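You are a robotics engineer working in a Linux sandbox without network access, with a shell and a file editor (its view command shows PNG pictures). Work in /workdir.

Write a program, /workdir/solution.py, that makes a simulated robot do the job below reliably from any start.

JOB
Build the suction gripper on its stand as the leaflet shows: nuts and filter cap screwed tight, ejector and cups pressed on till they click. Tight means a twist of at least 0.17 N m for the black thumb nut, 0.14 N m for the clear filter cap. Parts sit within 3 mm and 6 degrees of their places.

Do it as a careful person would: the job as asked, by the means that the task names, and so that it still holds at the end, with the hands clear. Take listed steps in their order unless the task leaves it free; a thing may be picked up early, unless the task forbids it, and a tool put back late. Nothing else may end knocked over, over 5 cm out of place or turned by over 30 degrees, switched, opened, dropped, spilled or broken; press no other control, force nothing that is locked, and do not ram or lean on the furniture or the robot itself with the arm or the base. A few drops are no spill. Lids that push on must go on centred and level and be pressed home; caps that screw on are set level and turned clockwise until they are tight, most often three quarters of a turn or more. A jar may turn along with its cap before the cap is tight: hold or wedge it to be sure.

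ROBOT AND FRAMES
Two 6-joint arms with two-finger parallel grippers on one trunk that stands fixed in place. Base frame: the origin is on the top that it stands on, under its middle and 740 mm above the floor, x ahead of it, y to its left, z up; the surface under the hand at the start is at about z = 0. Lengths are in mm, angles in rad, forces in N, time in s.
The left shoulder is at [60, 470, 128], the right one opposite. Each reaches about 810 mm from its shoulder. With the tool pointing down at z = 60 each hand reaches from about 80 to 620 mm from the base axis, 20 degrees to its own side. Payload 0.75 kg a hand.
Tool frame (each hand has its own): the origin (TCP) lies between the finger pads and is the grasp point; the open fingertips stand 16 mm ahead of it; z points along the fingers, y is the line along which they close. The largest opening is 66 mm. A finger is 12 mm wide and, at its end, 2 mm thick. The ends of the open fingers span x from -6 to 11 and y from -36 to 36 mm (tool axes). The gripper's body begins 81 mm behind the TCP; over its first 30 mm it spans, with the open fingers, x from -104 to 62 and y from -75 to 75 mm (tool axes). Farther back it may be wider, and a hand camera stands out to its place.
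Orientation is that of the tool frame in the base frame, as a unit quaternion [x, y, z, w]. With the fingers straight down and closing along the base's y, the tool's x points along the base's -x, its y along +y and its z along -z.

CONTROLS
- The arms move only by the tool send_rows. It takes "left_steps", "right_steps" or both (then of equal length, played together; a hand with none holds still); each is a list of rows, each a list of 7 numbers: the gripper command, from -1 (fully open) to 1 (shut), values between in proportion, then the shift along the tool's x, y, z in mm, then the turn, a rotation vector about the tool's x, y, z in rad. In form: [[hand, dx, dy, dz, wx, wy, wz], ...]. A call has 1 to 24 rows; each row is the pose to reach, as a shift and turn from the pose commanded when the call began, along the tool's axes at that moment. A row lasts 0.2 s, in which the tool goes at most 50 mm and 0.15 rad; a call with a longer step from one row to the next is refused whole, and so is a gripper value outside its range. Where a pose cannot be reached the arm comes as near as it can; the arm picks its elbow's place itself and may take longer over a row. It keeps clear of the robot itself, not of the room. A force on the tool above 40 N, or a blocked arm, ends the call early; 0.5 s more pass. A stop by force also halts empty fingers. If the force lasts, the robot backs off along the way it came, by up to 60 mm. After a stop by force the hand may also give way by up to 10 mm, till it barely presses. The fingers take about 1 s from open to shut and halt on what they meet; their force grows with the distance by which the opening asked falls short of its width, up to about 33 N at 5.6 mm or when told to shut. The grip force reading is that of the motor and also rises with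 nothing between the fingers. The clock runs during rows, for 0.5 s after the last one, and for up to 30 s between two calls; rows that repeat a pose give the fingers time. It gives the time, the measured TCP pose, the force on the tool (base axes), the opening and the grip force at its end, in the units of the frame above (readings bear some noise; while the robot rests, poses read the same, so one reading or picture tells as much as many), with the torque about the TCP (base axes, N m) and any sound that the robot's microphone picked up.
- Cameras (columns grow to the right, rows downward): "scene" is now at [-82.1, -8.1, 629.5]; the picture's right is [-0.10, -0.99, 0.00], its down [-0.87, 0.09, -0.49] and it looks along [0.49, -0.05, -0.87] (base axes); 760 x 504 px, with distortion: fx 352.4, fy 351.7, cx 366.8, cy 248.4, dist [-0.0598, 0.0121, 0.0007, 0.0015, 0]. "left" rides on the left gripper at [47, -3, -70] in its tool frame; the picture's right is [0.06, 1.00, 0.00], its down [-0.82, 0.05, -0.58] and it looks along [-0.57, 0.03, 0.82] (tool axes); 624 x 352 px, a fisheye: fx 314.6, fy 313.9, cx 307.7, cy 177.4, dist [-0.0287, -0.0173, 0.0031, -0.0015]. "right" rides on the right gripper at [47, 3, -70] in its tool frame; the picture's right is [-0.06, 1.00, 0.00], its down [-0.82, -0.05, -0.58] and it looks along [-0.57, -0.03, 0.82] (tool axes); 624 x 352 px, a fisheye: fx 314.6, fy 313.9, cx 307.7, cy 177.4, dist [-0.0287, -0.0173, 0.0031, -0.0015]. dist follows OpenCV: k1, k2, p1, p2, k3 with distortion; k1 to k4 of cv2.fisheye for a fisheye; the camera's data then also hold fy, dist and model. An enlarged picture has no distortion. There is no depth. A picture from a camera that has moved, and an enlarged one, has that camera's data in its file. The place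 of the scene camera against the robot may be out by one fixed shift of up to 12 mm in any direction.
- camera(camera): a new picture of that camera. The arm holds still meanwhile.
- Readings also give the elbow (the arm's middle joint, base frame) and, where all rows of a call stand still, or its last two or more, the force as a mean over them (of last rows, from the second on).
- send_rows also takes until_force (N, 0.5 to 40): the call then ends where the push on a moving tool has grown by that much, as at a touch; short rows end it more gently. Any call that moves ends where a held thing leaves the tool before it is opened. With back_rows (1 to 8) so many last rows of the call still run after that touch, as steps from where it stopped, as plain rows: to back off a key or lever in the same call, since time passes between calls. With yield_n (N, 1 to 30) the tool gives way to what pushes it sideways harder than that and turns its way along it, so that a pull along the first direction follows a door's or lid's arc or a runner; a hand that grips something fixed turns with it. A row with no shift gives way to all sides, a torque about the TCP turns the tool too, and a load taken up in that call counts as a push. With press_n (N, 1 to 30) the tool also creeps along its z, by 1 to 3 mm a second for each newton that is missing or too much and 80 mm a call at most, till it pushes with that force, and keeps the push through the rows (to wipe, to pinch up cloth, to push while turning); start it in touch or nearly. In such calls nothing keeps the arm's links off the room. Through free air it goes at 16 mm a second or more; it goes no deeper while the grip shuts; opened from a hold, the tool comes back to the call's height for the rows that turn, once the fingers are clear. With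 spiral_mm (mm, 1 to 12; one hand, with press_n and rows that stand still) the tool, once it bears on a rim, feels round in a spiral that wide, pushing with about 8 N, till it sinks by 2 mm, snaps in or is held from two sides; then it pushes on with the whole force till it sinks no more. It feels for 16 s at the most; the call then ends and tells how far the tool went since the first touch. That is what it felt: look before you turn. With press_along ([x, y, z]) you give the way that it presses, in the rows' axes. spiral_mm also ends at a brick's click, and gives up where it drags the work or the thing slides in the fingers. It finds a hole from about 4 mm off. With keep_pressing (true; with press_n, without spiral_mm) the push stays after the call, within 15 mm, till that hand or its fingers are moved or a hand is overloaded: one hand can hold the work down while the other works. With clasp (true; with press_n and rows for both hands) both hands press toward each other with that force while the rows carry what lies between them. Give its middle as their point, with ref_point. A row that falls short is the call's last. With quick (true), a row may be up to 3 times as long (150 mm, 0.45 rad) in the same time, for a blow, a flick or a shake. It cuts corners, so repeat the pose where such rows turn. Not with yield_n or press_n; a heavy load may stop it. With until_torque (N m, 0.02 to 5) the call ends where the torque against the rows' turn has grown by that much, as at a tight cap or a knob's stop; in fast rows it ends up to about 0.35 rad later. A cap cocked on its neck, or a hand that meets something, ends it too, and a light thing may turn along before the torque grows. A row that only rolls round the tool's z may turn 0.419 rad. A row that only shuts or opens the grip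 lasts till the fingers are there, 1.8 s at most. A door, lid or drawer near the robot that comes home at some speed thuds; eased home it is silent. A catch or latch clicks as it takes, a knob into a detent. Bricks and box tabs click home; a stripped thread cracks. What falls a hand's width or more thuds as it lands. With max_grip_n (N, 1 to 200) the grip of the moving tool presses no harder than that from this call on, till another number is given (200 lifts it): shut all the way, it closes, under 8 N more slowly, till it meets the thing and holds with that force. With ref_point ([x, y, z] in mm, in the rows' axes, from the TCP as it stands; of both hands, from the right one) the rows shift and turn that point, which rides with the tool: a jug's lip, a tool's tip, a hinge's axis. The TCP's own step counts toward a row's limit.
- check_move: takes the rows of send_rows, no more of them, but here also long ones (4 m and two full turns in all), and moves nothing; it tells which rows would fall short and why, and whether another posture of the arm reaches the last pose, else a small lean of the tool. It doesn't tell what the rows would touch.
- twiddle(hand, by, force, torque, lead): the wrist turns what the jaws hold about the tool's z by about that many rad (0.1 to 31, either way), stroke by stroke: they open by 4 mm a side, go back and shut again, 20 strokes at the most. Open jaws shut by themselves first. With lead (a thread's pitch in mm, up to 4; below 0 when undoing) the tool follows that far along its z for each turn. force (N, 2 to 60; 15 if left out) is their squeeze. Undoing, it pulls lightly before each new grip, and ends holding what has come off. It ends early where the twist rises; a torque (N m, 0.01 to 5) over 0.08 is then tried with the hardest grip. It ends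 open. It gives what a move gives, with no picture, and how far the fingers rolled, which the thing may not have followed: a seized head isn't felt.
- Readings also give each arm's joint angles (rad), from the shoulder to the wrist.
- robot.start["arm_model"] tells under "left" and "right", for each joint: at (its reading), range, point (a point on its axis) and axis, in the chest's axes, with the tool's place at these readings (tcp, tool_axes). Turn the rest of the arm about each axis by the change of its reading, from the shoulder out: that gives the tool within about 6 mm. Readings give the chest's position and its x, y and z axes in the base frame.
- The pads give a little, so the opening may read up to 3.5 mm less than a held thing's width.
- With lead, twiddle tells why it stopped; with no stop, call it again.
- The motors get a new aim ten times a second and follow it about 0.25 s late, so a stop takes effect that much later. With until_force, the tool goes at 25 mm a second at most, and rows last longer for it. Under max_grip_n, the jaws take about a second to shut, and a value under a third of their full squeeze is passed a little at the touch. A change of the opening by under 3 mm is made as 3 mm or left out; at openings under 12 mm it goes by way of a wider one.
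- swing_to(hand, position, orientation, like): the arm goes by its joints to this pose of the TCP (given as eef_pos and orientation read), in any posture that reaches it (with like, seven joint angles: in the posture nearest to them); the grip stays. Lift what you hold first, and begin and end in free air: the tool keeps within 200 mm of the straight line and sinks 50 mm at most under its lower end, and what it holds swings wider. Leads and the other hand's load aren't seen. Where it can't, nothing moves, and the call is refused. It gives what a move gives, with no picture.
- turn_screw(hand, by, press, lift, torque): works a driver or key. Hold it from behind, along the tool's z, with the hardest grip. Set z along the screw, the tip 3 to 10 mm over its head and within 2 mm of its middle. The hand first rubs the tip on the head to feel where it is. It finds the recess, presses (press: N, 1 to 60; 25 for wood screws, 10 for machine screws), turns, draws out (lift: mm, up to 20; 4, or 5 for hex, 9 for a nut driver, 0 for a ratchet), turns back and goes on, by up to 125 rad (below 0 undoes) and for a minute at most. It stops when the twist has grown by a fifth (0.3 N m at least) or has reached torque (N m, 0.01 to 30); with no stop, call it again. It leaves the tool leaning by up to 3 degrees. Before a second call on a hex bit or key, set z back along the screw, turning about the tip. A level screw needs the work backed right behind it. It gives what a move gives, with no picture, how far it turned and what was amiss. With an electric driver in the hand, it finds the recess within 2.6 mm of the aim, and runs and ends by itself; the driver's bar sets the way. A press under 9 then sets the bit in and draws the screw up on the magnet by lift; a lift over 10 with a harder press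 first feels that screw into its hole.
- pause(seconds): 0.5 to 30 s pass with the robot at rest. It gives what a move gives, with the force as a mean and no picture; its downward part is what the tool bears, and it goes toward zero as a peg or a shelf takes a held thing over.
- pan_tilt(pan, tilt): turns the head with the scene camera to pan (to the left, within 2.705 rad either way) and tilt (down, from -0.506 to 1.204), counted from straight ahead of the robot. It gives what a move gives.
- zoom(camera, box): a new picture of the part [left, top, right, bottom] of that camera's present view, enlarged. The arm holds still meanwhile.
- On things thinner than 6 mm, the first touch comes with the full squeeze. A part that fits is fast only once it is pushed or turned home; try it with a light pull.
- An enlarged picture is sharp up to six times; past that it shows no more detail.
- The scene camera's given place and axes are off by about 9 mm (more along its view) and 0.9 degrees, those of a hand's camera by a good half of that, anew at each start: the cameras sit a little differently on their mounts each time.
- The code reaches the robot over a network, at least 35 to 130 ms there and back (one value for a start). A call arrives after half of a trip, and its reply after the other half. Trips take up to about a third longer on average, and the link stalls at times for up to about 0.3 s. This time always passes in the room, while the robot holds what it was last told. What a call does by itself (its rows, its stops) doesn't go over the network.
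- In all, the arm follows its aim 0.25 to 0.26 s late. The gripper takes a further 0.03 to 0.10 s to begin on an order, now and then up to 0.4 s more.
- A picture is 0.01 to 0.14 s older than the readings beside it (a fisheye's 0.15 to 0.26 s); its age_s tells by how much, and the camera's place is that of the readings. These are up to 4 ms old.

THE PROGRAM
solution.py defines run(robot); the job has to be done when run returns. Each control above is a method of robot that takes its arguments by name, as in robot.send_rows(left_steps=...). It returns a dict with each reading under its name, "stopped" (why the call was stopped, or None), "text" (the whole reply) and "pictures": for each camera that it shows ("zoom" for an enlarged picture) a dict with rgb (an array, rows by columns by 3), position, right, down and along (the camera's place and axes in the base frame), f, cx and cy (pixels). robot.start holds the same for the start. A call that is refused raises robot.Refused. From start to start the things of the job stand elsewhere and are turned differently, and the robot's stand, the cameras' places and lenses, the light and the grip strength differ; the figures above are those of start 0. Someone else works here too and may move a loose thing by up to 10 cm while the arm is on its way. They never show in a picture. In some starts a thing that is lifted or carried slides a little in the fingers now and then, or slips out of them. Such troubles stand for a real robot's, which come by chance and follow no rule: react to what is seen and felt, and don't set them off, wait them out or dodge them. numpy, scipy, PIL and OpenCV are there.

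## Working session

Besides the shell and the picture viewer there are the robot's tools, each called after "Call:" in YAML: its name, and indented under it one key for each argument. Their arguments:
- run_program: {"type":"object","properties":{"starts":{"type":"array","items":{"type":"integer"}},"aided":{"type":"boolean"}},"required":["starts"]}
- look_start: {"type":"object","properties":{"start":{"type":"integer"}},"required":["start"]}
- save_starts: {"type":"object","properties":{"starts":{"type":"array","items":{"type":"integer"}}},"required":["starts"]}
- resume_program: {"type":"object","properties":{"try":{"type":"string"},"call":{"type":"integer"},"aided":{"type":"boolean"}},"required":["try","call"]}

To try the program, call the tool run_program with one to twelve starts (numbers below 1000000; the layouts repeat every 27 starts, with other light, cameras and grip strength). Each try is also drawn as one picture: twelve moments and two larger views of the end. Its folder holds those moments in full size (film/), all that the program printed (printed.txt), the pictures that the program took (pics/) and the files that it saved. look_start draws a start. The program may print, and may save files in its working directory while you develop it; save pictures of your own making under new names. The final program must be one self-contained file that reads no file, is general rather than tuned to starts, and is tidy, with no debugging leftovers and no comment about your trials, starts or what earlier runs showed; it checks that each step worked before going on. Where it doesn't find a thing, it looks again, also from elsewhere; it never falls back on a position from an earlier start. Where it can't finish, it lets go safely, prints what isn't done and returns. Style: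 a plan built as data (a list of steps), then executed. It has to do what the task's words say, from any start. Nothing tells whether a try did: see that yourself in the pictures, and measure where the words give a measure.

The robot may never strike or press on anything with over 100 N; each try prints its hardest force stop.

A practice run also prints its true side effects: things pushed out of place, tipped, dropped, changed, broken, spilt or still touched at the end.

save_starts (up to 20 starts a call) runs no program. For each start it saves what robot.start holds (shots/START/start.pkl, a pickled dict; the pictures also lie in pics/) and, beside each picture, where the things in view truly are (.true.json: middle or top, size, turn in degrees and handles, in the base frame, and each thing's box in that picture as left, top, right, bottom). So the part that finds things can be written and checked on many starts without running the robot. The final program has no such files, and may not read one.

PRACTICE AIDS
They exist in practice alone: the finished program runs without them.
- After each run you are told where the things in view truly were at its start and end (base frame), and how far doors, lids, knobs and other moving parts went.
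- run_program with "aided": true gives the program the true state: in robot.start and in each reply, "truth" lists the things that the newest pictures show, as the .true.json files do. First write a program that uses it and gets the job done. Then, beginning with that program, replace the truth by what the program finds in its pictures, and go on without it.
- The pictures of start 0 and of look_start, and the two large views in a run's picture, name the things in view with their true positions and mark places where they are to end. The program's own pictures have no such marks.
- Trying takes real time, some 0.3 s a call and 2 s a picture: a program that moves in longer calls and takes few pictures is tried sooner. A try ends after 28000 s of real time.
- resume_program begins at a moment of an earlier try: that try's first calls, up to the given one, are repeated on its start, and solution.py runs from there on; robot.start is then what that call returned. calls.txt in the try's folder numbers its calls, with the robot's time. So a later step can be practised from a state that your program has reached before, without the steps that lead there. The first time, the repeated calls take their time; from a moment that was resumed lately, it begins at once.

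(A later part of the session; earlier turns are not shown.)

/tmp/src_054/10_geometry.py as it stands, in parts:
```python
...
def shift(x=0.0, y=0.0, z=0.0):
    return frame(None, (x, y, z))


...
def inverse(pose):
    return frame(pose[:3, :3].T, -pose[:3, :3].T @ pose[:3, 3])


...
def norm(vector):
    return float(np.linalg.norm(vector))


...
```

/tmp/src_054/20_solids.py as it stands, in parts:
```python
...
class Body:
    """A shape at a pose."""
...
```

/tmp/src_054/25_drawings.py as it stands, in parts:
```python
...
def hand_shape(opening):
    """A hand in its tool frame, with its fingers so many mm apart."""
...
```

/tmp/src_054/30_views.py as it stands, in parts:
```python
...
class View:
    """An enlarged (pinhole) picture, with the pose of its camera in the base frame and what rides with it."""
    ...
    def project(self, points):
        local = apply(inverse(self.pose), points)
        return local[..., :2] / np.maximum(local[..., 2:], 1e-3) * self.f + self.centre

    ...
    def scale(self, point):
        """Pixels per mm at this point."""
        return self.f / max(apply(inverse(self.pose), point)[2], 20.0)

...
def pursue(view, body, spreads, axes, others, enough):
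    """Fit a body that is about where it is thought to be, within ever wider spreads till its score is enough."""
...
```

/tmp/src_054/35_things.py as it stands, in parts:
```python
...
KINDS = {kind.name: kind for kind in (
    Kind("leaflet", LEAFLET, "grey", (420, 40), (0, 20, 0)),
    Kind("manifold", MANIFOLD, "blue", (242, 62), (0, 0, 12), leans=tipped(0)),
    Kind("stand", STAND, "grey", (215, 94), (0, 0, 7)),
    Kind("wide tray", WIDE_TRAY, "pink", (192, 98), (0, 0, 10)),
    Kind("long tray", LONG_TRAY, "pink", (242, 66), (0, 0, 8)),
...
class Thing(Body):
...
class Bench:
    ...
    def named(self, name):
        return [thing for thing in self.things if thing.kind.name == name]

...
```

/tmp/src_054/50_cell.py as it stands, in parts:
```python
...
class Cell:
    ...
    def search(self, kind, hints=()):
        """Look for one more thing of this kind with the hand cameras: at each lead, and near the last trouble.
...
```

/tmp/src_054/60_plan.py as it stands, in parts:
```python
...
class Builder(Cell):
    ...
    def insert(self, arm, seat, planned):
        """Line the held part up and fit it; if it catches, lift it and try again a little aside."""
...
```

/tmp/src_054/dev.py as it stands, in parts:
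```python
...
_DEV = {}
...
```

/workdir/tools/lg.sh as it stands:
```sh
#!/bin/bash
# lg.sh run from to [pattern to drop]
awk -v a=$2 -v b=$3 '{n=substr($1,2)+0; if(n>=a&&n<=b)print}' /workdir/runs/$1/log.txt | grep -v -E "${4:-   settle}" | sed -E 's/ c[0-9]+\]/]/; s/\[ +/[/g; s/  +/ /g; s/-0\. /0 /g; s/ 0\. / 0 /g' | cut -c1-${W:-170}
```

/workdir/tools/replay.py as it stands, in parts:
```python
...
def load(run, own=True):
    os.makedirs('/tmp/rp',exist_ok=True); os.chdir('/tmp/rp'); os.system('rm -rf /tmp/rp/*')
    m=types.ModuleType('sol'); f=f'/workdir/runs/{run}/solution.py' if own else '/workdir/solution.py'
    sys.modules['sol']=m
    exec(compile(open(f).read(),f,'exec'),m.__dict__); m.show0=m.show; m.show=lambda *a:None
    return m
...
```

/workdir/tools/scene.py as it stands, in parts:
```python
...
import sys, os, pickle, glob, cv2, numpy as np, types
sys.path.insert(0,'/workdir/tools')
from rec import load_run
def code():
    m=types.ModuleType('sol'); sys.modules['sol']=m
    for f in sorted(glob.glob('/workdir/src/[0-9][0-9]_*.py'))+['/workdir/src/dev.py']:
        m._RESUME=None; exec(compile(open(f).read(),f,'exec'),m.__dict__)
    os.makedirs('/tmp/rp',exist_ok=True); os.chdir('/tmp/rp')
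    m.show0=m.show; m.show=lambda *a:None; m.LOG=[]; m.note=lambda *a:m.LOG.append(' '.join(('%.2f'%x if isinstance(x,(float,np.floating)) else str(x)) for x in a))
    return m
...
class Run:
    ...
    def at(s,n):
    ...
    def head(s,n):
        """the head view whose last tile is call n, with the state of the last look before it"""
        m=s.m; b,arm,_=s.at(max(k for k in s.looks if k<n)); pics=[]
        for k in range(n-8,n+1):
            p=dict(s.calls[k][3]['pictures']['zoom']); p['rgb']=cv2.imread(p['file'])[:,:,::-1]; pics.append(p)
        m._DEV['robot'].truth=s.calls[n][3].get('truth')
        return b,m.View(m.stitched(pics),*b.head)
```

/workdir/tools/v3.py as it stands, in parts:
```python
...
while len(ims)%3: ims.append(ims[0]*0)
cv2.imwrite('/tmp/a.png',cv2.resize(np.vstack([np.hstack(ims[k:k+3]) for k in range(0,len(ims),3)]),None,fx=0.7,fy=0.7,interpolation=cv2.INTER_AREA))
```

Call:
run_program:
  starts: [145,146,147,148,149,150,151,152,153,154]
  aided: true

```text
start 145: the program ran to its end; ended at 1417 s after 764 calls; force stops 0; side effects: none; picture: runs/054_start145/film.png
truly, at the start (base frame, mm): blue manifold middle [125.0, 260.0, 23.0], turned -22.0 degrees; keeper plate middle [362.0, 364.0, 16.0], turned -118.0 degrees; white filter middle [173.0, -82.0, 11.0], turned 39.0 degrees; brass plunger middle [178.0, -368.0, 28.0], turned 29.0 degrees; brass plunger middle [286.0, -95.0, 32.0], turned 108.0 degrees; brass plunger middle [584.0, -385.0, 28.0], turned 30.0 degrees; brass plunger middle [348.0, -84.0, 28.0], turned 96.0 degrees; black thumb nut middle [182.0, -14.0, 8.0], turned -72.0 degrees; black thumb nut middle [163.0, -292.0, 8.0], turned 176.0 degrees; clear filter cap middle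 [240.0, -385.0, 18.0], turned 47.0 degrees; vacuum ejector middle [548.0, -205.0, 9.0], turned 159.0 degrees; red suction cup middle [363.0, 21.0, 10.0], turned 170.0 degrees; red suction cup middle [232.0, -115.0, 10.0], turned -5.0 degrees; red suction cup middle [320.0, -255.0, 10.0], turned -95.0 degrees; red suction cup middle [322.0, -144.0, 10.0], turned 143.0 degrees; plunger holder middle [259.0, -266.0, 9.0], turned -90.0 degrees
truly, at the end (base frame, mm): blue manifold middle [295.0, 29.0, 51.0], turned -90.0 degrees; keeper plate middle [295.0, 72.0, 55.0], turned 90.0 degrees; white filter middle [294.0, -73.0, 67.0], turned -52.0 degrees; brass plunger middle [279.0, 47.0, 64.0], turned -135.0 degrees; brass plunger middle [311.0, 96.0, 64.0], turned 121.0 degrees; brass plunger middle [280.0, 97.0, 64.0], turned -14.0 degrees; brass plunger middle [311.0, 46.0, 64.0], turned -172.0 degrees; black thumb nut middle [296.0, 133.0, 66.0], turned -177.0 degrees; black thumb nut middle [295.0, 11.0, 66.0], turned 20.0 degrees; clear filter cap middle [294.0, -72.0, 66.0], turned -162.0 degrees; vacuum ejector middle [294.0, -30.0, 68.0], turned -91.0 degrees; red suction cup middle [280.0, 96.0, 95.0], turned -102.0 degrees; red suction cup middle [311.0, 96.0, 95.0], turned 23.0 degrees; red suction cup middle [311.0, 46.0, 95.0], turned 3.0 degrees; red suction cup middle [279.0, 47.0, 95.0], turned -139.0 degrees; keeper rest middle [361.0, 364.0, 6.0], turned -118.0 degrees
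The suction gripper is built.

start 146: the program ran to its end; ended at 1511 s after 806 calls; force stops 0; side effects: none; picture: runs/054_start146/film.png
truly, at the start (base frame, mm): blue manifold middle [193.0, 309.0, 23.0], turned -95.0 degrees; keeper plate middle [346.0, 361.0, 16.0], turned -107.0 degrees; white filter middle [475.0, -376.0, 11.0], turned 101.0 degrees; brass plunger middle [196.0, 51.0, 28.0], turned -59.0 degrees; brass plunger middle [154.0, 47.0, 28.0], turned 152.0 degrees; brass plunger middle [133.0, -3.0, 28.0], turned 120.0 degrees; brass plunger middle [398.0, -11.0, 28.0], turned 58.0 degrees; black thumb nut middle [434.0, -255.0, 8.0], turned 3.0 degrees; black thumb nut middle [305.0, -439.0, 8.0], turned 89.0 degrees; clear filter cap middle [181.0, -182.0, 18.0], turned -147.0 degrees; vacuum ejector middle [326.0, -368.0, 9.0], turned 49.0 degrees; red suction cup middle [150.0, -346.0, 10.0], turned 109.0 degrees; red suction cup middle [201.0, -56.0, 10.0], turned 128.0 degrees; red suction cup middle [359.0, -64.0, 10.0], turned 119.0 degrees; red suction cup middle [343.0, -134.0, 10.0], turned 115.0 degrees; fittings holder middle [380.0, -260.0, 7.0], turned -90.0 degrees
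truly, at the end (base frame, mm): blue manifold middle [295.0, 29.0, 51.0], turned -90.0 degrees; keeper plate middle [294.0, 72.0, 55.0], turned 90.0 degrees; white filter middle [295.0, -72.0, 67.0], turned 28.0 degrees; brass plunger middle [311.0, 47.0, 64.0], turned -91.0 degrees; brass plunger middle [279.0, 97.0, 64.0], turned 30.0 degrees; brass plunger middle [311.0, 97.0, 64.0], turned -148.0 degrees; brass plunger middle [279.0, 47.0, 64.0], turned 71.0 degrees; black thumb nut middle [295.0, 11.0, 66.0], turned 60.0 degrees; black thumb nut middle [295.0, 133.0, 66.0], turned -107.0 degrees; clear filter cap middle [295.0, -72.0, 66.0], turned -95.0 degrees; vacuum ejector middle [295.0, -30.0, 68.0], turned -90.0 degrees; red suction cup middle [311.0, 48.0, 95.0], turned 47.0 degrees; red suction cup middle [311.0, 97.0, 95.0], turned -43.0 degrees; red suction cup middle [279.0, 97.0, 96.0], turned 105.0 degrees; red suction cup middle [279.0, 47.0, 95.0], turned -147.0 degrees; keeper rest middle [345.0, 361.0, 6.0], turned -107.0 degrees
The suction gripper is built.

start 147: the program ran to its end; ended at 1494 s after 820 calls; force stops 0; side effects: none; picture: runs/054_start147/film.png
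truly, at the start (base frame, mm): blue manifold middle [189.0, 180.0, 23.0], turned 46.0 degrees; keeper plate middle [370.0, 222.0, 16.0], turned -63.0 degrees; white filter middle [166.0, -71.0, 11.0], turned -152.0 degrees; brass plunger middle [340.0, -26.0, 18.0], turned -20.0 degrees; brass plunger middle [232.0, -140.0, 28.0], turned 169.0 degrees; brass plunger middle [131.0, -160.0, 28.0], turned 178.0 degrees; brass plunger middle [326.0, -265.0, 28.0], turned 79.0 degrees; black thumb nut middle [403.0, -361.0, 22.0], turned 128.0 degrees; black thumb nut middle [355.0, -154.0, 22.0], turned 100.0 degrees; clear filter cap middle [390.0, -432.0, 18.0], turned -42.0 degrees; vacuum ejector middle [457.0, -247.0, 9.0], turned 165.0 degrees; red suction cup middle [450.0, -152.0, 10.0], turned -37.0 degrees; red suction cup middle [214.0, -37.0, 10.0], turned 60.0 degrees; red suction cup middle [225.0, -419.0, 10.0], turned 11.0 degrees; red suction cup middle [391.0, -266.0, 24.0], turned -36.0 degrees; leaflet middle [553.0, 103.0, 133.0], turned -86.0 degrees
truly, at the end (base frame, mm): blue manifold middle [295.0, 29.0, 51.0], turned -90.0 degrees; keeper plate middle [295.0, 72.0, 55.0], turned -90.0 degrees; white filter middle [295.0, -71.0, 67.0], turned 103.0 degrees; brass plunger middle [312.0, 97.0, 64.0], turned 11.0 degrees; brass plunger middle [311.0, 47.0, 64.0], turned -162.0 degrees; brass plunger middle [279.0, 97.0, 64.0], turned -78.0 degrees; brass plunger middle [279.0, 47.0, 64.0], turned -102.0 degrees; black thumb nut middle [296.0, 133.0, 67.0], turned 99.0 degrees; black thumb nut middle [295.0, 11.0, 66.0], turned 112.0 degrees; clear filter cap middle [295.0, -72.0, 66.0], turned -176.0 degrees; vacuum ejector middle [295.0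, -30.0, 68.0], turned -90.0 degrees; red suction cup middle [279.0, 97.0, 95.0], turned -1.0 degrees; red suction cup middle [280.0, 47.0, 96.0], turned -167.0 degrees; red suction cup middle [312.0, 47.0, 96.0], turned -11.0 degrees; red suction cup middle [312.0, 97.0, 95.0], turned -34.0 degrees; fittings holder middle [380.0, -260.0, 7.0], turned -90.0 degrees
The suction gripper is built.

start 148: the program ran to its end; ended at 1505 s after 840 calls; force stops 0; side effects: none; picture: runs/054_start148/film.png
truly, at the start (base frame, mm): blue manifold middle [183.0, 263.0, 23.0], turned 19.0 degrees; keeper plate middle [374.0, 314.0, 16.0], turned -90.0 degrees; white filter middle [385.0, -21.0, 11.0], turned -129.0 degrees; brass plunger middle [116.0, -257.0, 28.0], turned -109.0 degrees; brass plunger middle [182.0, -317.0, 28.0], turned 74.0 degrees; brass plunger middle [162.0, -22.0, 28.0], turned 80.0 degrees; brass plunger middle [71.0, -153.0, 28.0], turned -164.0 degrees; black thumb nut middle [442.0, -423.0, 8.0], turned -30.0 degrees; black thumb nut middle [354.0, 111.0, 12.0], turned 81.0 degrees; clear filter cap middle [443.0, -312.0, 18.0], turned -127.0 degrees; vacuum ejector middle [291.0, -474.0, 9.0], turned -10.0 degrees; red suction cup middle [199.0, -141.0, 10.0], turned 49.0 degrees; red suction cup middle [283.0, -375.0, 10.0], turned -160.0 degrees; red suction cup middle [345.0, -401.0, 10.0], turned -100.0 degrees; red suction cup middle [383.0, -107.0, 10.0], turned -8.0 degrees; keeper rest middle [374.0, 314.0, 6.0], turned -90.0 degrees
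truly, at the end (base frame, mm): blue manifold middle [295.0, 29.0, 51.0], turned -90.0 degrees; keeper plate middle [295.0, 72.0, 55.0], turned 90.0 degrees; white filter middle [295.0, -71.0, 67.0], turned 8.0 degrees; brass plunger middle [279.0, 97.0, 64.0], turned 101.0 degrees; brass plunger middle [279.0, 47.0, 64.0], turned -139.0 degrees; brass plunger middle [311.0, 97.0, 64.0], turned -119.0 degrees; brass plunger middle [311.0, 47.0, 64.0], turned -135.0 degrees; black thumb nut middle [295.0, 133.0, 66.0], turned -62.0 degrees; black thumb nut middle [295.0, 11.0, 67.0], turned 176.0 degrees; clear filter cap middle [295.0, -72.0, 66.0], turned 43.0 degrees; vacuum ejector middle [295.0, -30.0, 68.0], turned -90.0 degrees; red suction cup middle [279.0, 97.0, 95.0], turned -168.0 degrees; red suction cup middle [311.0, 47.0, 95.0], turned 1.0 degrees; red suction cup middle [279.0, 47.0, 95.0], turned -100.0 degrees; red suction cup middle [311.0, 97.0, 95.0], turned 23.0 degrees; keeper rest middle [373.0, 314.0, 6.0], turned -90.0 degrees
set on nut 1: the nut didn't stay in its seat
The suction gripper is built.

start 149: the program ran to its end; ended at 3072 s after 1769 calls; force stops 0; side effects: none; picture: runs/054_start149/film.png
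truly, at the start (base frame, mm): blue manifold middle [233.0, 284.0, 23.0], turned -96.0 degrees; keeper plate middle [365.0, 235.0, 16.0], turned -118.0 degrees; white filter middle [402.0, -82.0, 11.0], turned -145.0 degrees; brass plunger middle [295.0, -136.0, 28.0], turned 4.0 degrees; brass plunger middle [75.0, -207.0, 28.0], turned -98.0 degrees; brass plunger middle [109.0, -316.0, 28.0], turned -90.0 degrees; brass plunger middle [258.0, -146.0, 28.0], turned 164.0 degrees; black thumb nut middle [434.0, -191.0, 8.0], turned 95.0 degrees; black thumb nut middle [177.0, 12.0, 8.0], turned -115.0 degrees; clear filter cap middle [157.0, -110.0, 18.0], turned 120.0 degrees; vacuum ejector middle [515.0, -279.0, 9.0], turned -124.0 degrees; red suction cup middle [231.0, 60.0, 14.0], turned -134.0 degrees; red suction cup middle [444.0, -437.0, 10.0], turned -35.0 degrees; red suction cup middle [324.0, -258.0, 10.0], turned -53.0 degrees; red suction cup middle [186.0, -190.0, 10.0], turned 94.0 degrees; plunger holder middle [260.0, -260.0, 9.0], turned -90.0 degrees
truly, at the end (base frame, mm): blue manifold middle [295.0, 29.0, 51.0], turned -90.0 degrees; keeper plate middle [294.0, 73.0, 55.0], turned 90.0 degrees; white filter middle [402.0, -82.0, 11.0], turned -145.0 degrees; brass plunger middle [310.0, 47.0, 64.0], turned 35.0 degrees; brass plunger middle [278.0, 97.0, 64.0], turned -33.0 degrees; brass plunger middle [279.0, 47.0, 64.0], turned -42.0 degrees; brass plunger middle [310.0, 97.0, 64.0], turned -170.0 degrees; black thumb nut middle [295.0, 11.0, 72.0], turned 171.0 degrees; black thumb nut middle [294.0, 133.0, 67.0], turned -81.0 degrees; clear filter cap middle [157.0, -110.0, 18.0], turned 120.0 degrees; vacuum ejector middle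 [515.0, -279.0, 9.0], turned -124.0 degrees; red suction cup middle [30.0, 144.0, 10.0], turned -89.0 degrees; red suction cup middle [444.0, -437.0, 10.0], turned -35.0 degrees; red suction cup middle [324.0, -258.0, 10.0], turned -53.0 degrees; red suction cup middle [186.0, -190.0, 10.0], turned 94.0 degrees; fittings holder middle [380.0, -260.0, 7.0], turned -90.0 degrees
set on nut 1: the nut slipped out of the fingers
screw nut 1 tight: the nut doesn't get tight
screw nut 1 tight: the nut doesn't get tight
screw nut 1 tight: the nut doesn't get tight
screw nut 1 tight: the nut doesn't get tight
screw nut 1 tight: the nut doesn't get tight
screw nut 1 tight: the nut doesn't get tight
screw nut 1 tight: the nut doesn't get tight
screw nut 1 tight: the nut doesn't get tight
Not done: screw nut 1 tight; screw nut 2 tight; put on the filter; set on the filter cap; screw the filter cap tight; press in the ejector; press on cup 1; press on cup 2; press on cup 3; press on cup 4; take the hands clear

start 150: the program ran to its end; ended at 1371 s after 735 calls; force stops 0; side effects: none; picture: runs/054_start150/film.png
truly, at the start (base frame, mm): blue manifold middle [145.0, 197.0, 23.0], turned -92.0 degrees; keeper plate middle [363.0, 168.0, 16.0], turned -51.0 degrees; white filter middle [498.0, -405.0, 11.0], turned -22.0 degrees; brass plunger middle [240.0, -555.0, 28.0], turned 129.0 degrees; brass plunger middle [150.0, -17.0, 28.0], turned 4.0 degrees; brass plunger middle [487.0, -481.0, 28.0], turned 47.0 degrees; brass plunger middle [611.0, -387.0, 28.0], turned -3.0 degrees; black thumb nut middle [394.0, -160.0, 8.0], turned 83.0 degrees; black thumb nut middle [323.0, -66.0, 20.0], turned 128.0 degrees; clear filter cap middle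 [140.0, -335.0, 18.0], turned -28.0 degrees; vacuum ejector middle [438.0, -294.0, 9.0], turned -15.0 degrees; red suction cup middle [300.0, -421.0, 10.0], turned -22.0 degrees; red suction cup middle [392.0, -103.0, 10.0], turned -68.0 degrees; red suction cup middle [191.0, -125.0, 10.0], turned 148.0 degrees; red suction cup middle [437.0, -402.0, 10.0], turned 30.0 degrees; fittings holder middle [376.0, -365.0, 7.0], turned -90.0 degrees
truly, at the end (base frame, mm): blue manifold middle [295.0, -72.0, 51.0], turned -90.0 degrees; keeper plate middle [295.0, -29.0, 55.0], turned 90.0 degrees; white filter middle [295.0, -172.0, 67.0], turned -22.0 degrees; brass plunger middle [279.0, -53.0, 64.0], turned -29.0 degrees; brass plunger middle [311.0, -4.0, 64.0], turned -27.0 degrees; brass plunger middle [311.0, -53.0, 64.0], turned -101.0 degrees; brass plunger middle [279.0, -4.0, 64.0], turned -93.0 degrees; black thumb nut middle [295.0, -90.0, 66.0], turned -71.0 degrees; black thumb nut middle [295.0, 32.0, 67.0], turned -108.0 degrees; clear filter cap middle [295.0, -173.0, 66.0], turned 80.0 degrees; vacuum ejector middle [294.0, -131.0, 68.0], turned -90.0 degrees; red suction cup middle [311.0, -53.0, 95.0], turned -9.0 degrees; red suction cup middle [279.0, -53.0, 96.0], turned -167.0 degrees; red suction cup middle [310.0, -4.0, 96.0], turned -7.0 degrees; red suction cup middle [279.0, -4.0, 95.0], turned 155.0 degrees; fittings holder middle [376.0, -365.0, 7.0], turned -90.0 degrees
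The suction gripper is built.

start 151: the program ran to its end; ended at 1506 s after 834 calls; force stops 0; side effects: none; picture: runs/054_start151/film.png
truly, at the start (base frame, mm): blue manifold middle [216.0, 275.0, 23.0], turned 112.0 degrees; keeper plate middle [364.0, 264.0, 16.0], turned -101.0 degrees; white filter middle [269.0, -522.0, 11.0], turned -6.0 degrees; brass plunger middle [394.0, -66.0, 28.0], turned 106.0 degrees; brass plunger middle [245.0, -180.0, 28.0], turned 19.0 degrees; brass plunger middle [316.0, -237.0, 28.0], turned -174.0 degrees; brass plunger middle [159.0, -145.0, 28.0], turned -6.0 degrees; black thumb nut middle [387.0, -445.0, 22.0], turned -113.0 degrees; black thumb nut middle [299.0, -78.0, 20.0], turned 51.0 degrees; clear filter cap middle [231.0, -130.0, 18.0], turned 117.0 degrees; vacuum ejector middle [397.0, -200.0, 9.0], turned 95.0 degrees; red suction cup middle [193.0, -335.0, 10.0], turned 111.0 degrees; red suction cup middle [189.0, -391.0, 10.0], turned -168.0 degrees; red suction cup middle [155.0, -102.0, 10.0], turned 42.0 degrees; red suction cup middle [201.0, -264.0, 10.0], turned 39.0 degrees; leaflet middle [547.0, 65.0, 133.0], turned -91.0 degrees
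truly, at the end (base frame, mm): blue manifold middle [295.0, -72.0, 51.0], turned -90.0 degrees; keeper plate middle [295.0, -29.0, 55.0], turned -90.0 degrees; white filter middle [295.0, -172.0, 67.0], turned -169.0 degrees; brass plunger middle [279.0, -4.0, 64.0], turned -44.0 degrees; brass plunger middle [279.0, -54.0, 64.0], turned -173.0 degrees; brass plunger middle [311.0, -4.0, 64.0], turned 65.0 degrees; brass plunger middle [311.0, -53.0, 64.0], turned -143.0 degrees; black thumb nut middle [295.0, -90.0, 66.0], turned 64.0 degrees; black thumb nut middle [295.0, 32.0, 66.0], turned 62.0 degrees; clear filter cap middle [295.0, -173.0, 66.0], turned 104.0 degrees; vacuum ejector middle [294.0, -131.0, 68.0], turned -91.0 degrees; red suction cup middle [311.0, -54.0, 95.0], turned -2.0 degrees; red suction cup middle [312.0, -4.0, 96.0], turned -18.0 degrees; red suction cup middle [279.0, -4.0, 95.0], turned 179.0 degrees; red suction cup middle [279.0, -54.0, 96.0], turned 168.0 degrees; fittings holder middle [368.0, -390.0, 7.0], turned -97.0 degrees
The suction gripper is built.

start 152: the program ran to its end; ended at 1289 s after 702 calls; force stops 0; side effects: none; picture: runs/054_start152/film.png
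truly, at the start (base frame, mm): blue manifold middle [101.0, 235.0, 23.0], turned -42.0 degrees; keeper plate middle [326.0, 276.0, 16.0], turned -119.0 degrees; white filter middle [81.0, -268.0, 11.0], turned 17.0 degrees; brass plunger middle [399.0, 7.0, 28.0], turned -117.0 degrees; brass plunger middle [184.0, -220.0, 28.0], turned 25.0 degrees; brass plunger middle [461.0, -433.0, 28.0], turned 143.0 degrees; brass plunger middle [476.0, -250.0, 28.0], turned 155.0 degrees; black thumb nut middle [421.0, 51.0, 8.0], turned 80.0 degrees; black thumb nut middle [291.0, -414.0, 8.0], turned 14.0 degrees; clear filter cap middle [237.0, -425.0, 18.0], turned 80.0 degrees; vacuum ejector middle [145.0, -152.0, 9.0], turned 37.0 degrees; red suction cup middle [140.0, 80.0, 10.0], turned 168.0 degrees; red suction cup middle [441.0, -359.0, 10.0], turned 141.0 degrees; red suction cup middle [355.0, -53.0, 14.0], turned -1.0 degrees; red suction cup middle [429.0, -303.0, 10.0], turned 35.0 degrees; fittings holder middle [373.0, -253.0, 7.0], turned -96.0 degrees
truly, at the end (base frame, mm): blue manifold middle [295.0, 29.0, 51.0], turned -90.0 degrees; keeper plate middle [294.0, 72.0, 55.0], turned 90.0 degrees; white filter middle [295.0, -72.0, 67.0], turned 37.0 degrees; brass plunger middle [311.0, 97.0, 64.0], turned -118.0 degrees; brass plunger middle [311.0, 47.0, 64.0], turned 127.0 degrees; brass plunger middle [279.0, 47.0, 64.0], turned 129.0 degrees; brass plunger middle [279.0, 97.0, 64.0], turned 110.0 degrees; black thumb nut middle [295.0, 133.0, 66.0], turned 138.0 degrees; black thumb nut middle [295.0, 11.0, 66.0], turned -110.0 degrees; clear filter cap middle [295.0, -72.0, 66.0], turned 175.0 degrees; vacuum ejector middle [294.0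, -30.0, 69.0], turned -90.0 degrees; red suction cup middle [278.0, 47.0, 95.0], turned -165.0 degrees; red suction cup middle [311.0, 96.0, 95.0], turned -11.0 degrees; red suction cup middle [279.0, 97.0, 95.0], turned 72.0 degrees; red suction cup middle [311.0, 47.0, 95.0], turned 98.0 degrees; fittings holder middle [373.0, -253.0, 7.0], turned -96.0 degrees
The suction gripper is built.

start 153: the program ran to its end; ended at 1351 s after 733 calls; force stops 0; side effects: none; picture: runs/054_start153/film.png
truly, at the start (base frame, mm): blue manifold middle [145.0, 203.0, 23.0], turned 117.0 degrees; keeper plate middle [347.0, 321.0, 16.0], turned -116.0 degrees; white filter middle [199.0, -58.0, 11.0], turned -125.0 degrees; brass plunger middle [133.0, -314.0, 28.0], turned -93.0 degrees; brass plunger middle [115.0, 27.0, 28.0], turned 64.0 degrees; brass plunger middle [321.0, -279.0, 28.0], turned -98.0 degrees; brass plunger middle [37.0, -313.0, 28.0], turned -59.0 degrees; black thumb nut middle [338.0, -145.0, 8.0], turned 15.0 degrees; black thumb nut middle [139.0, -224.0, 8.0], turned 134.0 degrees; clear filter cap middle [302.0, -126.0, 16.0], turned -154.0 degrees; vacuum ejector middle [306.0, -456.0, 9.0], turned -110.0 degrees; red suction cup middle [421.0, -14.0, 10.0], turned -43.0 degrees; red suction cup middle [470.0, -390.0, 10.0], turned 71.0 degrees; red suction cup middle [475.0, -214.0, 10.0], turned -169.0 degrees; red suction cup middle [138.0, -75.0, 10.0], turned 15.0 degrees; plunger holder middle [260.0, -260.0, 9.0], turned -90.0 degrees
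truly, at the end (base frame, mm): blue manifold middle [295.0, 29.0, 51.0], turned -90.0 degrees; keeper plate middle [295.0, 71.0, 55.0], turned 90.0 degrees; white filter middle [295.0, -72.0, 67.0], turned 85.0 degrees; brass plunger middle [279.0, 97.0, 64.0], turned 11.0 degrees; brass plunger middle [311.0, 96.0, 64.0], turned 9.0 degrees; brass plunger middle [311.0, 46.0, 64.0], turned 169.0 degrees; brass plunger middle [279.0, 47.0, 64.0], turned -31.0 degrees; black thumb nut middle [295.0, 11.0, 66.0], turned -95.0 degrees; black thumb nut middle [295.0, 133.0, 66.0], turned -152.0 degrees; clear filter cap middle [294.0, -72.0, 66.0], turned -97.0 degrees; vacuum ejector middle [294.0, -30.0, 69.0], turned -90.0 degrees; red suction cup middle [311.0, 96.0, 95.0], turned 30.0 degrees; red suction cup middle [279.0, 97.0, 96.0], turned -165.0 degrees; red suction cup middle [310.0, 46.0, 96.0], turned 21.0 degrees; red suction cup middle [279.0, 46.0, 95.0], turned 169.0 degrees; keeper rest middle [347.0, 321.0, 6.0], turned -116.0 degrees
The suction gripper is built.

start 154: the program ran to its end; ended at 1330 s after 755 calls; force stops 0; side effects: none; picture: runs/054_start154/film.png
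truly, at the start (base frame, mm): blue manifold middle [83.0, 219.0, 23.0], turned -74.0 degrees; keeper plate middle [252.0, 303.0, 16.0], turned -98.0 degrees; white filter middle [349.0, -456.0, 11.0], turned 174.0 degrees; brass plunger middle [123.0, -323.0, 28.0], turned 63.0 degrees; brass plunger middle [103.0, -171.0, 28.0], turned -173.0 degrees; brass plunger middle [228.0, 32.0, 28.0], turned -86.0 degrees; brass plunger middle [70.0, -235.0, 28.0], turned -78.0 degrees; black thumb nut middle [168.0, -76.0, 8.0], turned -16.0 degrees; black thumb nut middle [378.0, -100.0, 8.0], turned -56.0 degrees; clear filter cap middle [402.0, -18.0, 18.0], turned 144.0 degrees; vacuum ejector middle [483.0, -272.0, 9.0], turned 169.0 degrees; red suction cup middle [342.0, -438.0, 10.0], turned -49.0 degrees; red suction cup middle [216.0, -193.0, 10.0], turned -172.0 degrees; red suction cup middle [373.0, 34.0, 10.0], turned -135.0 degrees; red suction cup middle [262.0, -407.0, 10.0], turned 134.0 degrees; fittings holder middle [374.0, -277.0, 7.0], turned -88.0 degrees
truly, at the end (base frame, mm): blue manifold middle [295.0, 29.0, 51.0], turned -90.0 degrees; keeper plate middle [296.0, 71.0, 55.0], turned -91.0 degrees; white filter middle [295.0, -72.0, 67.0], turned 97.0 degrees; brass plunger middle [279.0, 47.0, 64.0], turned -118.0 degrees; brass plunger middle [311.0, 46.0, 64.0], turned -159.0 degrees; brass plunger middle [312.0, 96.0, 64.0], turned -24.0 degrees; brass plunger middle [280.0, 97.0, 64.0], turned 28.0 degrees; black thumb nut middle [296.0, 133.0, 66.0], turned 44.0 degrees; black thumb nut middle [295.0, 11.0, 66.0], turned -14.0 degrees; clear filter cap middle [294.0, -72.0, 66.0], turned -46.0 degrees; vacuum ejector middle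 [294.0, -30.0, 68.0], turned -90.0 degrees; red suction cup middle [280.0, 97.0, 95.0], turned 5.0 degrees; red suction cup middle [311.0, 46.0, 95.0], turned 1.0 degrees; red suction cup middle [311.0, 96.0, 96.0], turned 48.0 degrees; red suction cup middle [279.0, 47.0, 95.0], turned -166.0 degrees; fittings holder middle [374.0, -277.0, 7.0], turned -88.0 degrees
The suction gripper is built.
```

```bash
cd /workdir; grep -n "STEP\|TROUBLE" runs/054_start149/log.txt | cut -c1-110 | sed -n 8,18p; a=$(grep "STEP 8" runs/054_start149/log.txt | head -1 | sed 's/\[\([0-9]*\) .*/\1/'); tools/lg.sh 054_start149 $a $((a+175)) "settle|localise|  move|lower|survey|STOPPED|TEXT|  off" | cut -c1-140 | head -90
```

```text
225:[188 322s c47] STEP 7 lay on the keeper plate
274:[228 393s c53] STEP 8 set on nut 1
286:[237 410s c55] TROUBLE the nut slipped out of the fingers 
289:[248 417s c57] STEP 8 set on nut 1
325:[275 457s c60] STEP 9 set on nut 2
361:[302 500s c64] STEP 10 screw nut 1 tight
545:[497 866s c82] TROUBLE the nut doesn't get tight 
548:[508 873s c84] STEP 10 screw nut 1 tight
722:[693 1209s c102] TROUBLE the nut doesn't get tight 
725:[704 1216s c103] STEP 10 screw nut 1 tight
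877:[864 1502s c119] TROUBLE the nut doesn't get tight 
[228 393s] refind keeper [0.93] [-0.7 0.3 0.3 0 -0.3 0 ] TRUE+0.3,-0.1,-0.3/t0~0
[228 393s] seated keeper [-0.7 0.3 0.3 0 -0.3 0 ] TRUE-0.4,-0.3,-0.3/t0~0
[228 393s] STEP 8 set on nut 1
[228 393s] plan left nut 0.50 [176. 12. 7.] final w 23.40 tilts [0, 0]
[230 399s] refind nut [0.73] [1.4 -0.3 0.1 -0.2 -0.7 0 ] TRUE-0.6,+0.4,+0.5/t0~0
[232 402s] refind nut [0.72] [0.2 0.1 0.1 0.6 -0.5 0 ] TRUE-0.8,+0.4,+0.5/t0~1
[233 404s] at grip [-0.9 0.1 -0.2 0.1 0 -0.4]
[234 405s] shut 22.40 [-0.2 0.2 -0.4 0.2 -0.3 -0.4]
[235 405s] held nut [51.9] [0.1 0.1 0 0.1 0.1 0 ] TRUE-0.7,-0.0,+0.5/t0~1
[237 410s] TROUBLE the nut slipped out of the fingers 
[248 417s] STEP 8 set on nut 1
[248 417s] plan left nut 0.50 [139. 146. 7.] final w 23.40 tilts [0, 0]
[250 424s] refind nut [0.73] [0.9 1.1 -0.2 0.8 -0.5 0 ] TRUE+1.6,+1.0,+0.8/t180~0
[252 426s] refind nut [0.62] [-1.4 -0.6 -0.4 -1.5 2. 0 ] TRUE+3.0,+1.6,+1.2/t180~1
[253 428s] at grip [0.3 -0.1 0.5 0.5 -0.1 -0.2]
[254 430s] shut 22.80 [0.4 -0.5 0 0.4 0 -0.1]
[255 430s] held nut [50.5] [2.1 1.3 -3. -1.1 5. 0 ] TRUE+0.7,+0.7,+4.2/t180~6
[258 436s] follow nut 0.94 [93.9] 22.80
[258 436s] line up [2.5 -2.8 49.6 -0.9 -0.3 0 ] TRUE-0.8,+0.7,+3.1/t173~0
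[260 439s] follow nut 0.99 [100.] 22.80
[260 439s] line up [1.2 0.3 24.5 0.1 -0.3 0 ] TRUE-1.5,-0.3,+3.3/t173~0
[263 444s] follow nut 0.93 [93.9] 22.80
[263 444s] line up [0.2 0.1 19.6 0 0.4 0 ] TRUE-1.5,-0.1,+3.1/t173~0
[272 453s] follow nut 0.78 [87.9] [-0.4 -0.3 0 -3.1 2. -0.3] 22.60
[272 453s] seen nut [0.3 -0.5 -4.8 -3.6 1.6 0 ] TRUE-0.8,-0.0,+5.6/t180~3
[275 457s] refind nut [0.83] [-0.1 -0.6 -3.4 -4. 2.8 0 ] TRUE+0.4,+0.7,+4.2/t180~4
[275 457s] seated nut [-0.4 -1.1 -3.4 -4. 2.8 0 ] TRUE-0.3,+0.6,+4.2/t180~4
[275 457s] STEP 9 set on nut 2
[275 457s] plan right nut 0.60 [431. -190. 9.] final w 23.40 tilts [0, 0]
[278 466s] refind nut [0.72] [1.4 0.2 0.1 0.3 1.7 0 ] TRUE+1.7,-0.8,-1.4/t0~1
[280 468s] refind nut [0.73] [-0.2 -0.5 -0.4 -0.2 -2. 0 ] TRUE+1.9,-0.3,-1.0/t0~0
[281 470s] at grip [-0.1 0.3 0.5 -0.3 0.3 -0.2]
[282 471s] shut 22.60 [-0.1 0.4 0.2 -0.2 0.2 -0.2]
[283 471s] held nut [53.8] [0.2 0.1 0 -0.1 -0.4 0 ] TRUE+1.7,-0.7,-1.1/t0~0
[286 478s] follow nut 1.04 [103.5] 22.60
[286 478s] line up [0.2 -0.9 43.1 0 0.2 0 ] TRUE-0.2,-0.1,-1.4/t1~0
[290 486s] follow nut 1.01 [100.7] 22.60
[290 486s] line up [-2. 0.7 25.1 0 -0.4 0 ] TRUE+0.1,+0.2,-0.4/t1~0
[293 491s] follow nut 0.98 [97.8] 22.60
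[293 491s] line up [0.3 0.3 19.5 0 0.4 0 ] TRUE+0.7,-0.4,-1.8/t1~0
[299 497s] follow nut 0.93 [94.9] 22.60
[299 497s] seen nut [-0.3 -0.3 6.3 0 0.3 0 ] TRUE+0.2,+0.3,-0.6/t0~0
[302 500s] refind nut [0.77] [-0.1 -0.6 1.2 -4. -3.4 0 ] TRUE+0.8,+0.7,-1.8/t0~5
[302 500s] seated nut [0.3 -1.1 7.5 -4. -3.4 0 ] TRUE+0.1,+0.6,-1.8/t0~5
[302 500s] STEP 10 screw nut 1 tight
[316 533s] stroke 2.49 22.20 []
[318 534s] refind nut [0.65] [0.2 0.3 -0.9 0.3 -0.1 0 ] TRUE-0.9,+0.8,+5.1/t180~0
[318 534s] height -4.32 TRUE-1.6,+0.7,+5.1/t180~0
[330 558s] stroke 2.49 22.40 []
[332 559s] refind nut [0.64] [0.3 0.5 -4.7 0.3 0.7 0 ] TRUE-0.9,+0.7,+5.4/t180~0
[332 559s] height -4.71 TRUE-1.6,+0.5,+5.4/t180~0
[336 568s] stroke 2.49 22.60 []
[338 570s] refind nut [0.68] [-0.2 0.4 -4.6 0.4 0.6 0 ] TRUE-0.4,-0.2,+5.4/t180~0
[338 570s] height -4.64 TRUE-1.1,-0.3,+5.4/t180~0
[348 591s] stroke 2.49 22.40 []
[350 592s] refind nut [0.72] [0 0.4 -4.6 -0.2 0.7 0 ] TRUE-0.6,+0.8,+5.3/t180~0
[350 592s] height -4.55 TRUE-1.2,+0.6,+5.3/t180~0
[354 601s] stroke 2.49 22.20 []
[356 602s] refind nut [0.67] [-0.2 0.3 -4.7 0.5 0.8 0 ] TRUE-0.4,-0.1,+5.4/t180~1
[356 602s] height -4.66 TRUE-1.0,-0.3,+5.4/t180~1
[368 627s] stroke 2.49 22.80 []
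[370 628s] refind nut [0.66] [0.4 -0.6 -4.5 -0.1 -3.1 0 ] TRUE-1.0,+0.8,+5.2/t180~3
[370 628s] height -4.48 TRUE-1.6,+0.7,+5.2/t180~3
[374 638s] stroke 2.49 22.40 []
[376 639s] refind nut [0.63] [-0.1 -0.1 -4.7 0.4 1.1 0 ] TRUE-0.5,+0.3,+5.5/t180~1
[376 639s] height -4.73 TRUE-1.2,+0.1,+5.5/t180~1
[387 662s] stroke 2.49 22.60 []
[389 663s] refind nut [0.69] [-0.1 -0.1 -4.4 0 0.7 0 ] TRUE-1.5,+0.3,+5.2/t180~0
[389 663s] height -4.44 TRUE-2.1,+0.2,+5.2/t180~0
[399 681s] stroke 2.49 22.80 []
[401 682s] refind nut [0.71] [0.1 -0.1 -4.1 -0.4 0.1 0 ] TRUE-1.7,+0.3,+4.8/t180~0
[401 682s] height -4.06 TRUE-2.4,+0.1,+4.8/t180~0
```

```bash
cd /workdir; grep -n "^NUT" -A3 src/25_drawings.py; d=runs/054_start149/dbg; cat > /tmp/crop.py <<'EOF'
import sys; sys.path.insert(0,'/workdir/tools')
from scene import *
m=code(); R=Run(m,sys.argv[1]); tiles=[]
for n in map(int,sys.argv[3:]):
    if n in R.looks: b,arm,view=R.at(n)
    else: b,view=R.head(n); arm=None
    T=[t for t in m._DEV['robot'].truth if sys.argv[2] in t['name']]
    t=min(T,key=lambda t:np.abs(view.project(np.array(t['centre'])[None])[0]-view.centre).sum() if arm else -t['tilt'])
    uv=view.project(np.array(t['centre'])[None])[0]; r=int(view.scale(np.array(t['centre']))*24)
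    c=cv2.getRectSubPix(np.clip(view.rgb[:,:,::-1]*1.6,0,255).astype(np.uint8),(2*r,2*r),tuple(map(float,uv)))
    c=cv2.resize(c,(260,260),interpolation=cv2.INTER_CUBIC); cv2.putText(c,'%d t%d'%(n,t['tilt']),(4,18),0,0.6,(0,255,255),2); tiles.append(c)
while len(tiles)%5: tiles.append(0*tiles[0])
cv2.imwrite('/tmp/a.png',np.vstack([np.hstack(tiles[i:i+5]) for i in range(0,len(tiles),5)]))
EOF
python3 /tmp/crop.py 054_start149 nut 230 232 235 299 302 248 250 252 255 275
```

```text
37:NUT = Shape(Lathe([(7, 0), (7, 5), (11.8, 5), (11.8, 14.7)], "dark"),
38-            Opening((0, 0, 14.7), 3.2), Opening((0, 0, 0), 4.0, facing=-1))
39-FILTER = Shape(Lathe([(7, 0), (7, 22)], "grey"), Opening((0, 0, 22), 3.5), Opening((0, 0, 0), 3.5, facing=-1))
40-CAP = Shape(Lathe([(16.3, 0), (16.3, 13.4)], "dark"), Lathe([(15.9, 13.4), (15.9, 34.3)], "grey"),
```

View /tmp/a.png

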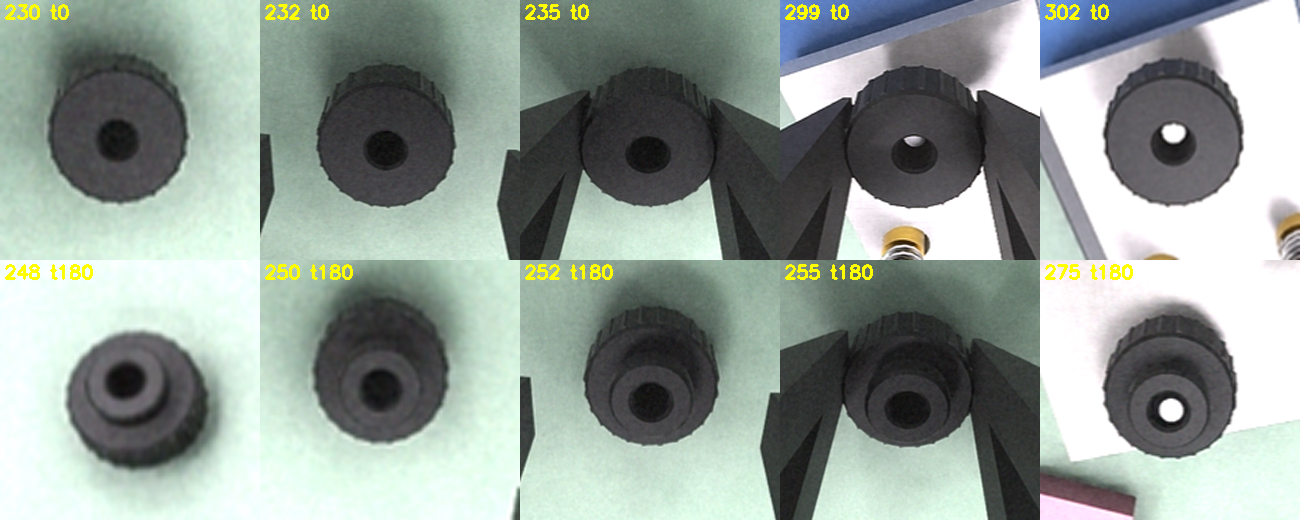

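```bash
cd /workdir; sed -n '/^class Lathe/,/^class Shape/p' src/20_solids.py | head -90; cat > /tmp/nuts.py <<'EOF'
# collects crops of views with nuts (upright or inverted) lying loose -> /tmp/nutviews.pkl
import sys,re,glob; sys.path.insert(0,'/workdir/tools')
from scene import *
out=[]
for log in sorted(glob.glob('/workdir/runs/0[3-5]*/log.txt')):
    run=log.split('/')[-2]
    for l in open(log):
        g=re.match(r'\[(\d+) .*(refind|held) nut.*/t(\d+)~(\d+)',l)
        if g and (int(g.group(3))>160 or int(g.group(4))>160): out.append((run,int(g.group(1)),g.group(2),int(g.group(3)),int(g.group(4))))
import collections
for run in sorted({o[0] for o in out}): print(run,[o[1:] for o in out if o[0]==run][:7])
EOF
python3 /tmp/nuts.py
```

```text
class Lathe:
    """A solid of revolution about an upright axis; its outline is a rising list of (radius, height).

    Seen from the side, the creases of a shiny one are lost in its highlight.
    """

    def __init__(self, outline, paint="plain", at=(0.0, 0.0), shiny=False):
        self.paint, self.shiny = PAINTS.index(paint), shiny
        self.outline = np.array(outline, float)
        self.at = np.r_[at, 0.0]
        low, high = self.outline[:-1], self.outline[1:]
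        rising = high[:, 1] - low[:, 1] > 1e-3
        self.low, self.high = low[rising], high[rising]
        self.slope = (self.high[:, 0] - self.low[:, 0]) / (self.high[:, 1] - self.low[:, 1])
        along = unit(high - low)
        self.normals = np.vstack([[0, -1], np.c_[along[:, 1], -along[:, 0]], [0, 1]])

    def edges(self, eye, step):
        eye = eye - self.at
        for (radius, z), below, above in zip(self.outline, self.normals, self.normals[1:]):
            if below @ above < 0.9:
                points, tangents, radial = circle(radius, z, step)
                sight = eye - points
                facing = [(radial * sight).sum(1) * n[0] + sight[:, 2] * n[1] > 0 for n in (below, above)]
                out = unit(below + above)
                seen = facing[0] | facing[1]
                if self.shiny and abs(eye[2] - z) < 0.45 * norm(eye):
                    seen = (facing[0] != facing[1]) & (radial @ unit(eye) < 0.8)
                paint = np.where(facing[0] & facing[1], 0, self.paint)
                yield points[seen] + self.at, tangents[seen], (radial * out[0] + UP * out[1])[seen], paint[seen]
        away, bearing = max(np.hypot(eye[0], eye[1]), 1e-6), heading(eye)
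        for low, high, slope in zip(self.low, self.high, self.slope):
            cosine = (low[0] + slope * (eye[2] - low[1])) / away
            if abs(cosine) < 1:
                for side in (-1, 1):
                    angle = bearing + side * np.arccos(cosine)
                    radial = np.array([np.cos(angle), np.sin(angle), 0.0])
                    a, b = (self.at + radial * r + UP * z for r, z in (low, high))
                    yield line_edge(a, b, unit(radial - UP * slope), step, self.paint)

    def hides(self, points, rays):
        points = points - self.at
        climb = np.where(np.abs(rays[:, 2:]) < 1e-6, 1e-6, rays[:, 2:])
        a, b = (self.low[:, 1] - points[:, 2:]) / climb, (self.high[:, 1] - points[:, 2:]) / climb
        first, last = np.maximum(np.minimum(a, b), 0), np.minimum(np.maximum(a, b), 1)
        radius, growth = self.low[:, 0] + self.slope * (points[:, 2:] - self.low[:, 1]), self.slope * climb
        square = (rays[:, :2] ** 2).sum(1)[:, None] - growth ** 2
        linear = (rays[:, :2] * points[:, :2]).sum(1)[:, None] - radius * growth
        fixed = (points[:, :2] ** 2).sum(1)[:, None] - radius ** 2
        nearest = np.clip(-linear / np.maximum(square, 1e-9), first, last)
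        least = np.min([square * t * t + 2 * linear * t + fixed for t in (first, last, nearest)], 0)
        return ((least < 0) & (first < last)).any(1)

    def skin(self, step):
        rings = []
        closed = np.vstack([[0.5, self.outline[0, 1]], self.outline, [0.5, self.outline[-1, 1]]])
        for a, b in zip(closed, closed[1:]):
            for share in np.linspace(0, 1, int(norm(b - a) / step) + 1, endpoint=False):
                rings.append(circle(*(a + share * (b - a)), step)[0])
        return np.vstack(rings) + self.at


class Opening:
    """The rim of a round hole or a square pocket in a level face."""

    def __init__(self, at, size, paint="plain", facing=1):
        self.at, self.size, self.paint, self.facing = np.array(at, float), size, PAINTS.index(paint), facing

    def edges(self, eye, step):
        if (eye[2] - self.at[2]) * self.facing < 0.15 * norm(eye - self.at):
            return
        lift = UP * self.facing * 0.3
        if np.isscalar(self.size):
            points, tangents, radial = circle(self.size, 0.0, step / 1.5)
            yield points + self.at, tangents, unit(lift - radial), np.full(len(points), self.paint)
        else:
            corners = np.array([[1, 1, 0], [-1, 1, 0], [-1, -1, 0], [1, -1, 0]]) * np.r_[self.size, 0]
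            for a, b in zip(corners, np.roll(corners, -1, 0)):
                yield line_edge(a + self.at, b + self.at, unit(lift - unit(a + b)), step, self.paint)


def circle(radius, z, step):
    angles = np.linspace(0, 2 * np.pi, max(8, int(2 * np.pi * radius / step)), endpoint=False)
    radial = np.c_[np.cos(angles), np.sin(angles), np.zeros(len(angles))]
    return radial * radius + UP * z, np.c_[-radial[:, 1], radial[:, 0], radial[:, 2]], radial


def line_edge(a, b, out, step, paint):
    count = max(1, int(norm(b - a) / step))
    shares = (np.arange(count)[:, None] + 0.5) / count
042_start110 [(457, 'refind', 180, 179), (459, 'refind', 180, 178), (462, 'held', 180, 177)]
042_start114 [(448, 'refind', 180, 178), (452, 'refind', 180, 178), (455, 'held', 180, 178)]
054_start149 [(250, 'refind', 180, 0), (252, 'refind', 180, 1), (255, 'held', 180, 6), (275, 'refind', 180, 4), (318, 'refind', 180, 0), (332, 'refind', 180, 0), (338, 'refind', 180, 0)]
```

```bash
cd /workdir; cat > /tmp/nut2.py <<'EOF'
import sys,re,glob; sys.path.insert(0,'/workdir/tools')
from scene import *
m=code(); cache='/tmp/nutviews.pkl'
if not os.path.exists(cache):
    S=[]
    def add(run,ns,R):
        for n in ns:
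            if n in R.looks: b,arm,view=R.at(n)
            else: b,view=R.head(n); arm=None
            T=[t for t in m._DEV['robot'].truth if 'nut' in t['name']]
            if not T: continue
            t=min(T,key=lambda t:np.abs(view.project(np.array(t['centre'])[None])[0]-view.centre).sum() if arm else -t['tilt'])
            if 20<t['tilt']<160: continue
            c=np.array(t['centre']); th=[x for x in b.bench.named('nut') if m.norm(x.middle-c)<15]
            mid=th[0].middle if th and arm else c
            uv=view.project(mid[None])[0].astype(int); r=int(view.scale(c)*50); lo=np.maximum(uv-r,0)
            pic=dict(rgb=view.rgb[lo[1]:uv[1]+r,lo[0]:uv[0]+r].copy(),f=view.f,cx=view.centre[0]-lo[0],cy=view.centre[1]-lo[1])
            S.append((run,n,t['tilt'],pic,view.pose,None if arm is None else (round(arm.opening),arm.mount),np.r_[mid[:2],c[2]]))
    for run,ns in (('054_start149',[248,250,252,275,318,332]),('042_start110',[457,459]),('042_start114',[448,452])): add(run,ns,Run(m,run))
    for log in sorted(glob.glob('/workdir/runs/05[034]*/log.txt')):
        run=log.split('/')[-2]; ns=[]; step=0
        for l in open(log):
            g=re.search(r'STEP (\d+)',l)
            if g: step=int(g.group(1))
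            g=re.match(r'\[(\d+) .*refind nut.*/t0~',l)
            if g and step<10: ns.append(int(g.group(1)))
        if ns: add(run,ns[:5],Run(m,run))
    pickle.dump(S,open(cache,'wb'))
S=pickle.load(open(cache,'rb')); K=m.KINDS['nut']
def views():
    for run,n,tilt,pic,pose,hand,c in S:
        v=m.View(pic,pose)
        if hand: v.riders=[m.Body(m.hand_shape(hand[0]),m.inverse(hand[1]))]
        yield run,n,tilt,v,c
exec(sys.argv[1])
EOF
cat > /tmp/x1.py <<'EOF'
rows=[]
for run,n,tilt,v,c in views():
    sc=[]
    for rest in (K.rests[0],K.rests[2]):
        t=m.Thing(K,m.shift(c[0],c[1],c[2]-7.35)@rest)
        sc.append(m.pursue(v,t,[(2.5,2.5,0.8,1,1,1)],np.eye(3),[],0))
    rows.append((tilt,*sc,run,n,v.scale(c)))
for r in rows:
    if r[0]>90 or r[1]-r[2]<0.08: print('%d up %.2f down %.2f %s %d scale %.1f'%r)
d=np.array([r[1]-r[2] for r in rows if r[0]<90]); print(len(d),np.percentile(d*100,[0,5,25,50,75]))
EOF
time python3 /tmp/nut2.py "exec(open('/tmp/x1.py').read())"
```

```text
180 up 0.73 down 0.70 054_start149 248 scale 1.7
180 up 0.72 down 0.64 054_start149 250 scale 1.7
180 up 0.66 down 0.64 054_start149 252 scale 3.9
180 up 0.78 down 0.75 054_start149 275 scale 3.2
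180 up 0.61 down 0.56 054_start149 318 scale 4.7
180 up 0.65 down 0.61 054_start149 332 scale 4.6
180 up 0.75 down 0.65 042_start110 457 scale 1.6
180 up 0.74 down 0.70 042_start110 459 scale 3.3
0 up 0.00 down 0.00 042_start114 448 scale 0.6
180 up 0.56 down 0.70 042_start114 452 scale 4.3
156 [ 0.  14.6 19.3 21.8 25.2]
real	0m22.402s
user	0m20.352s
sys	0m1.497s
```

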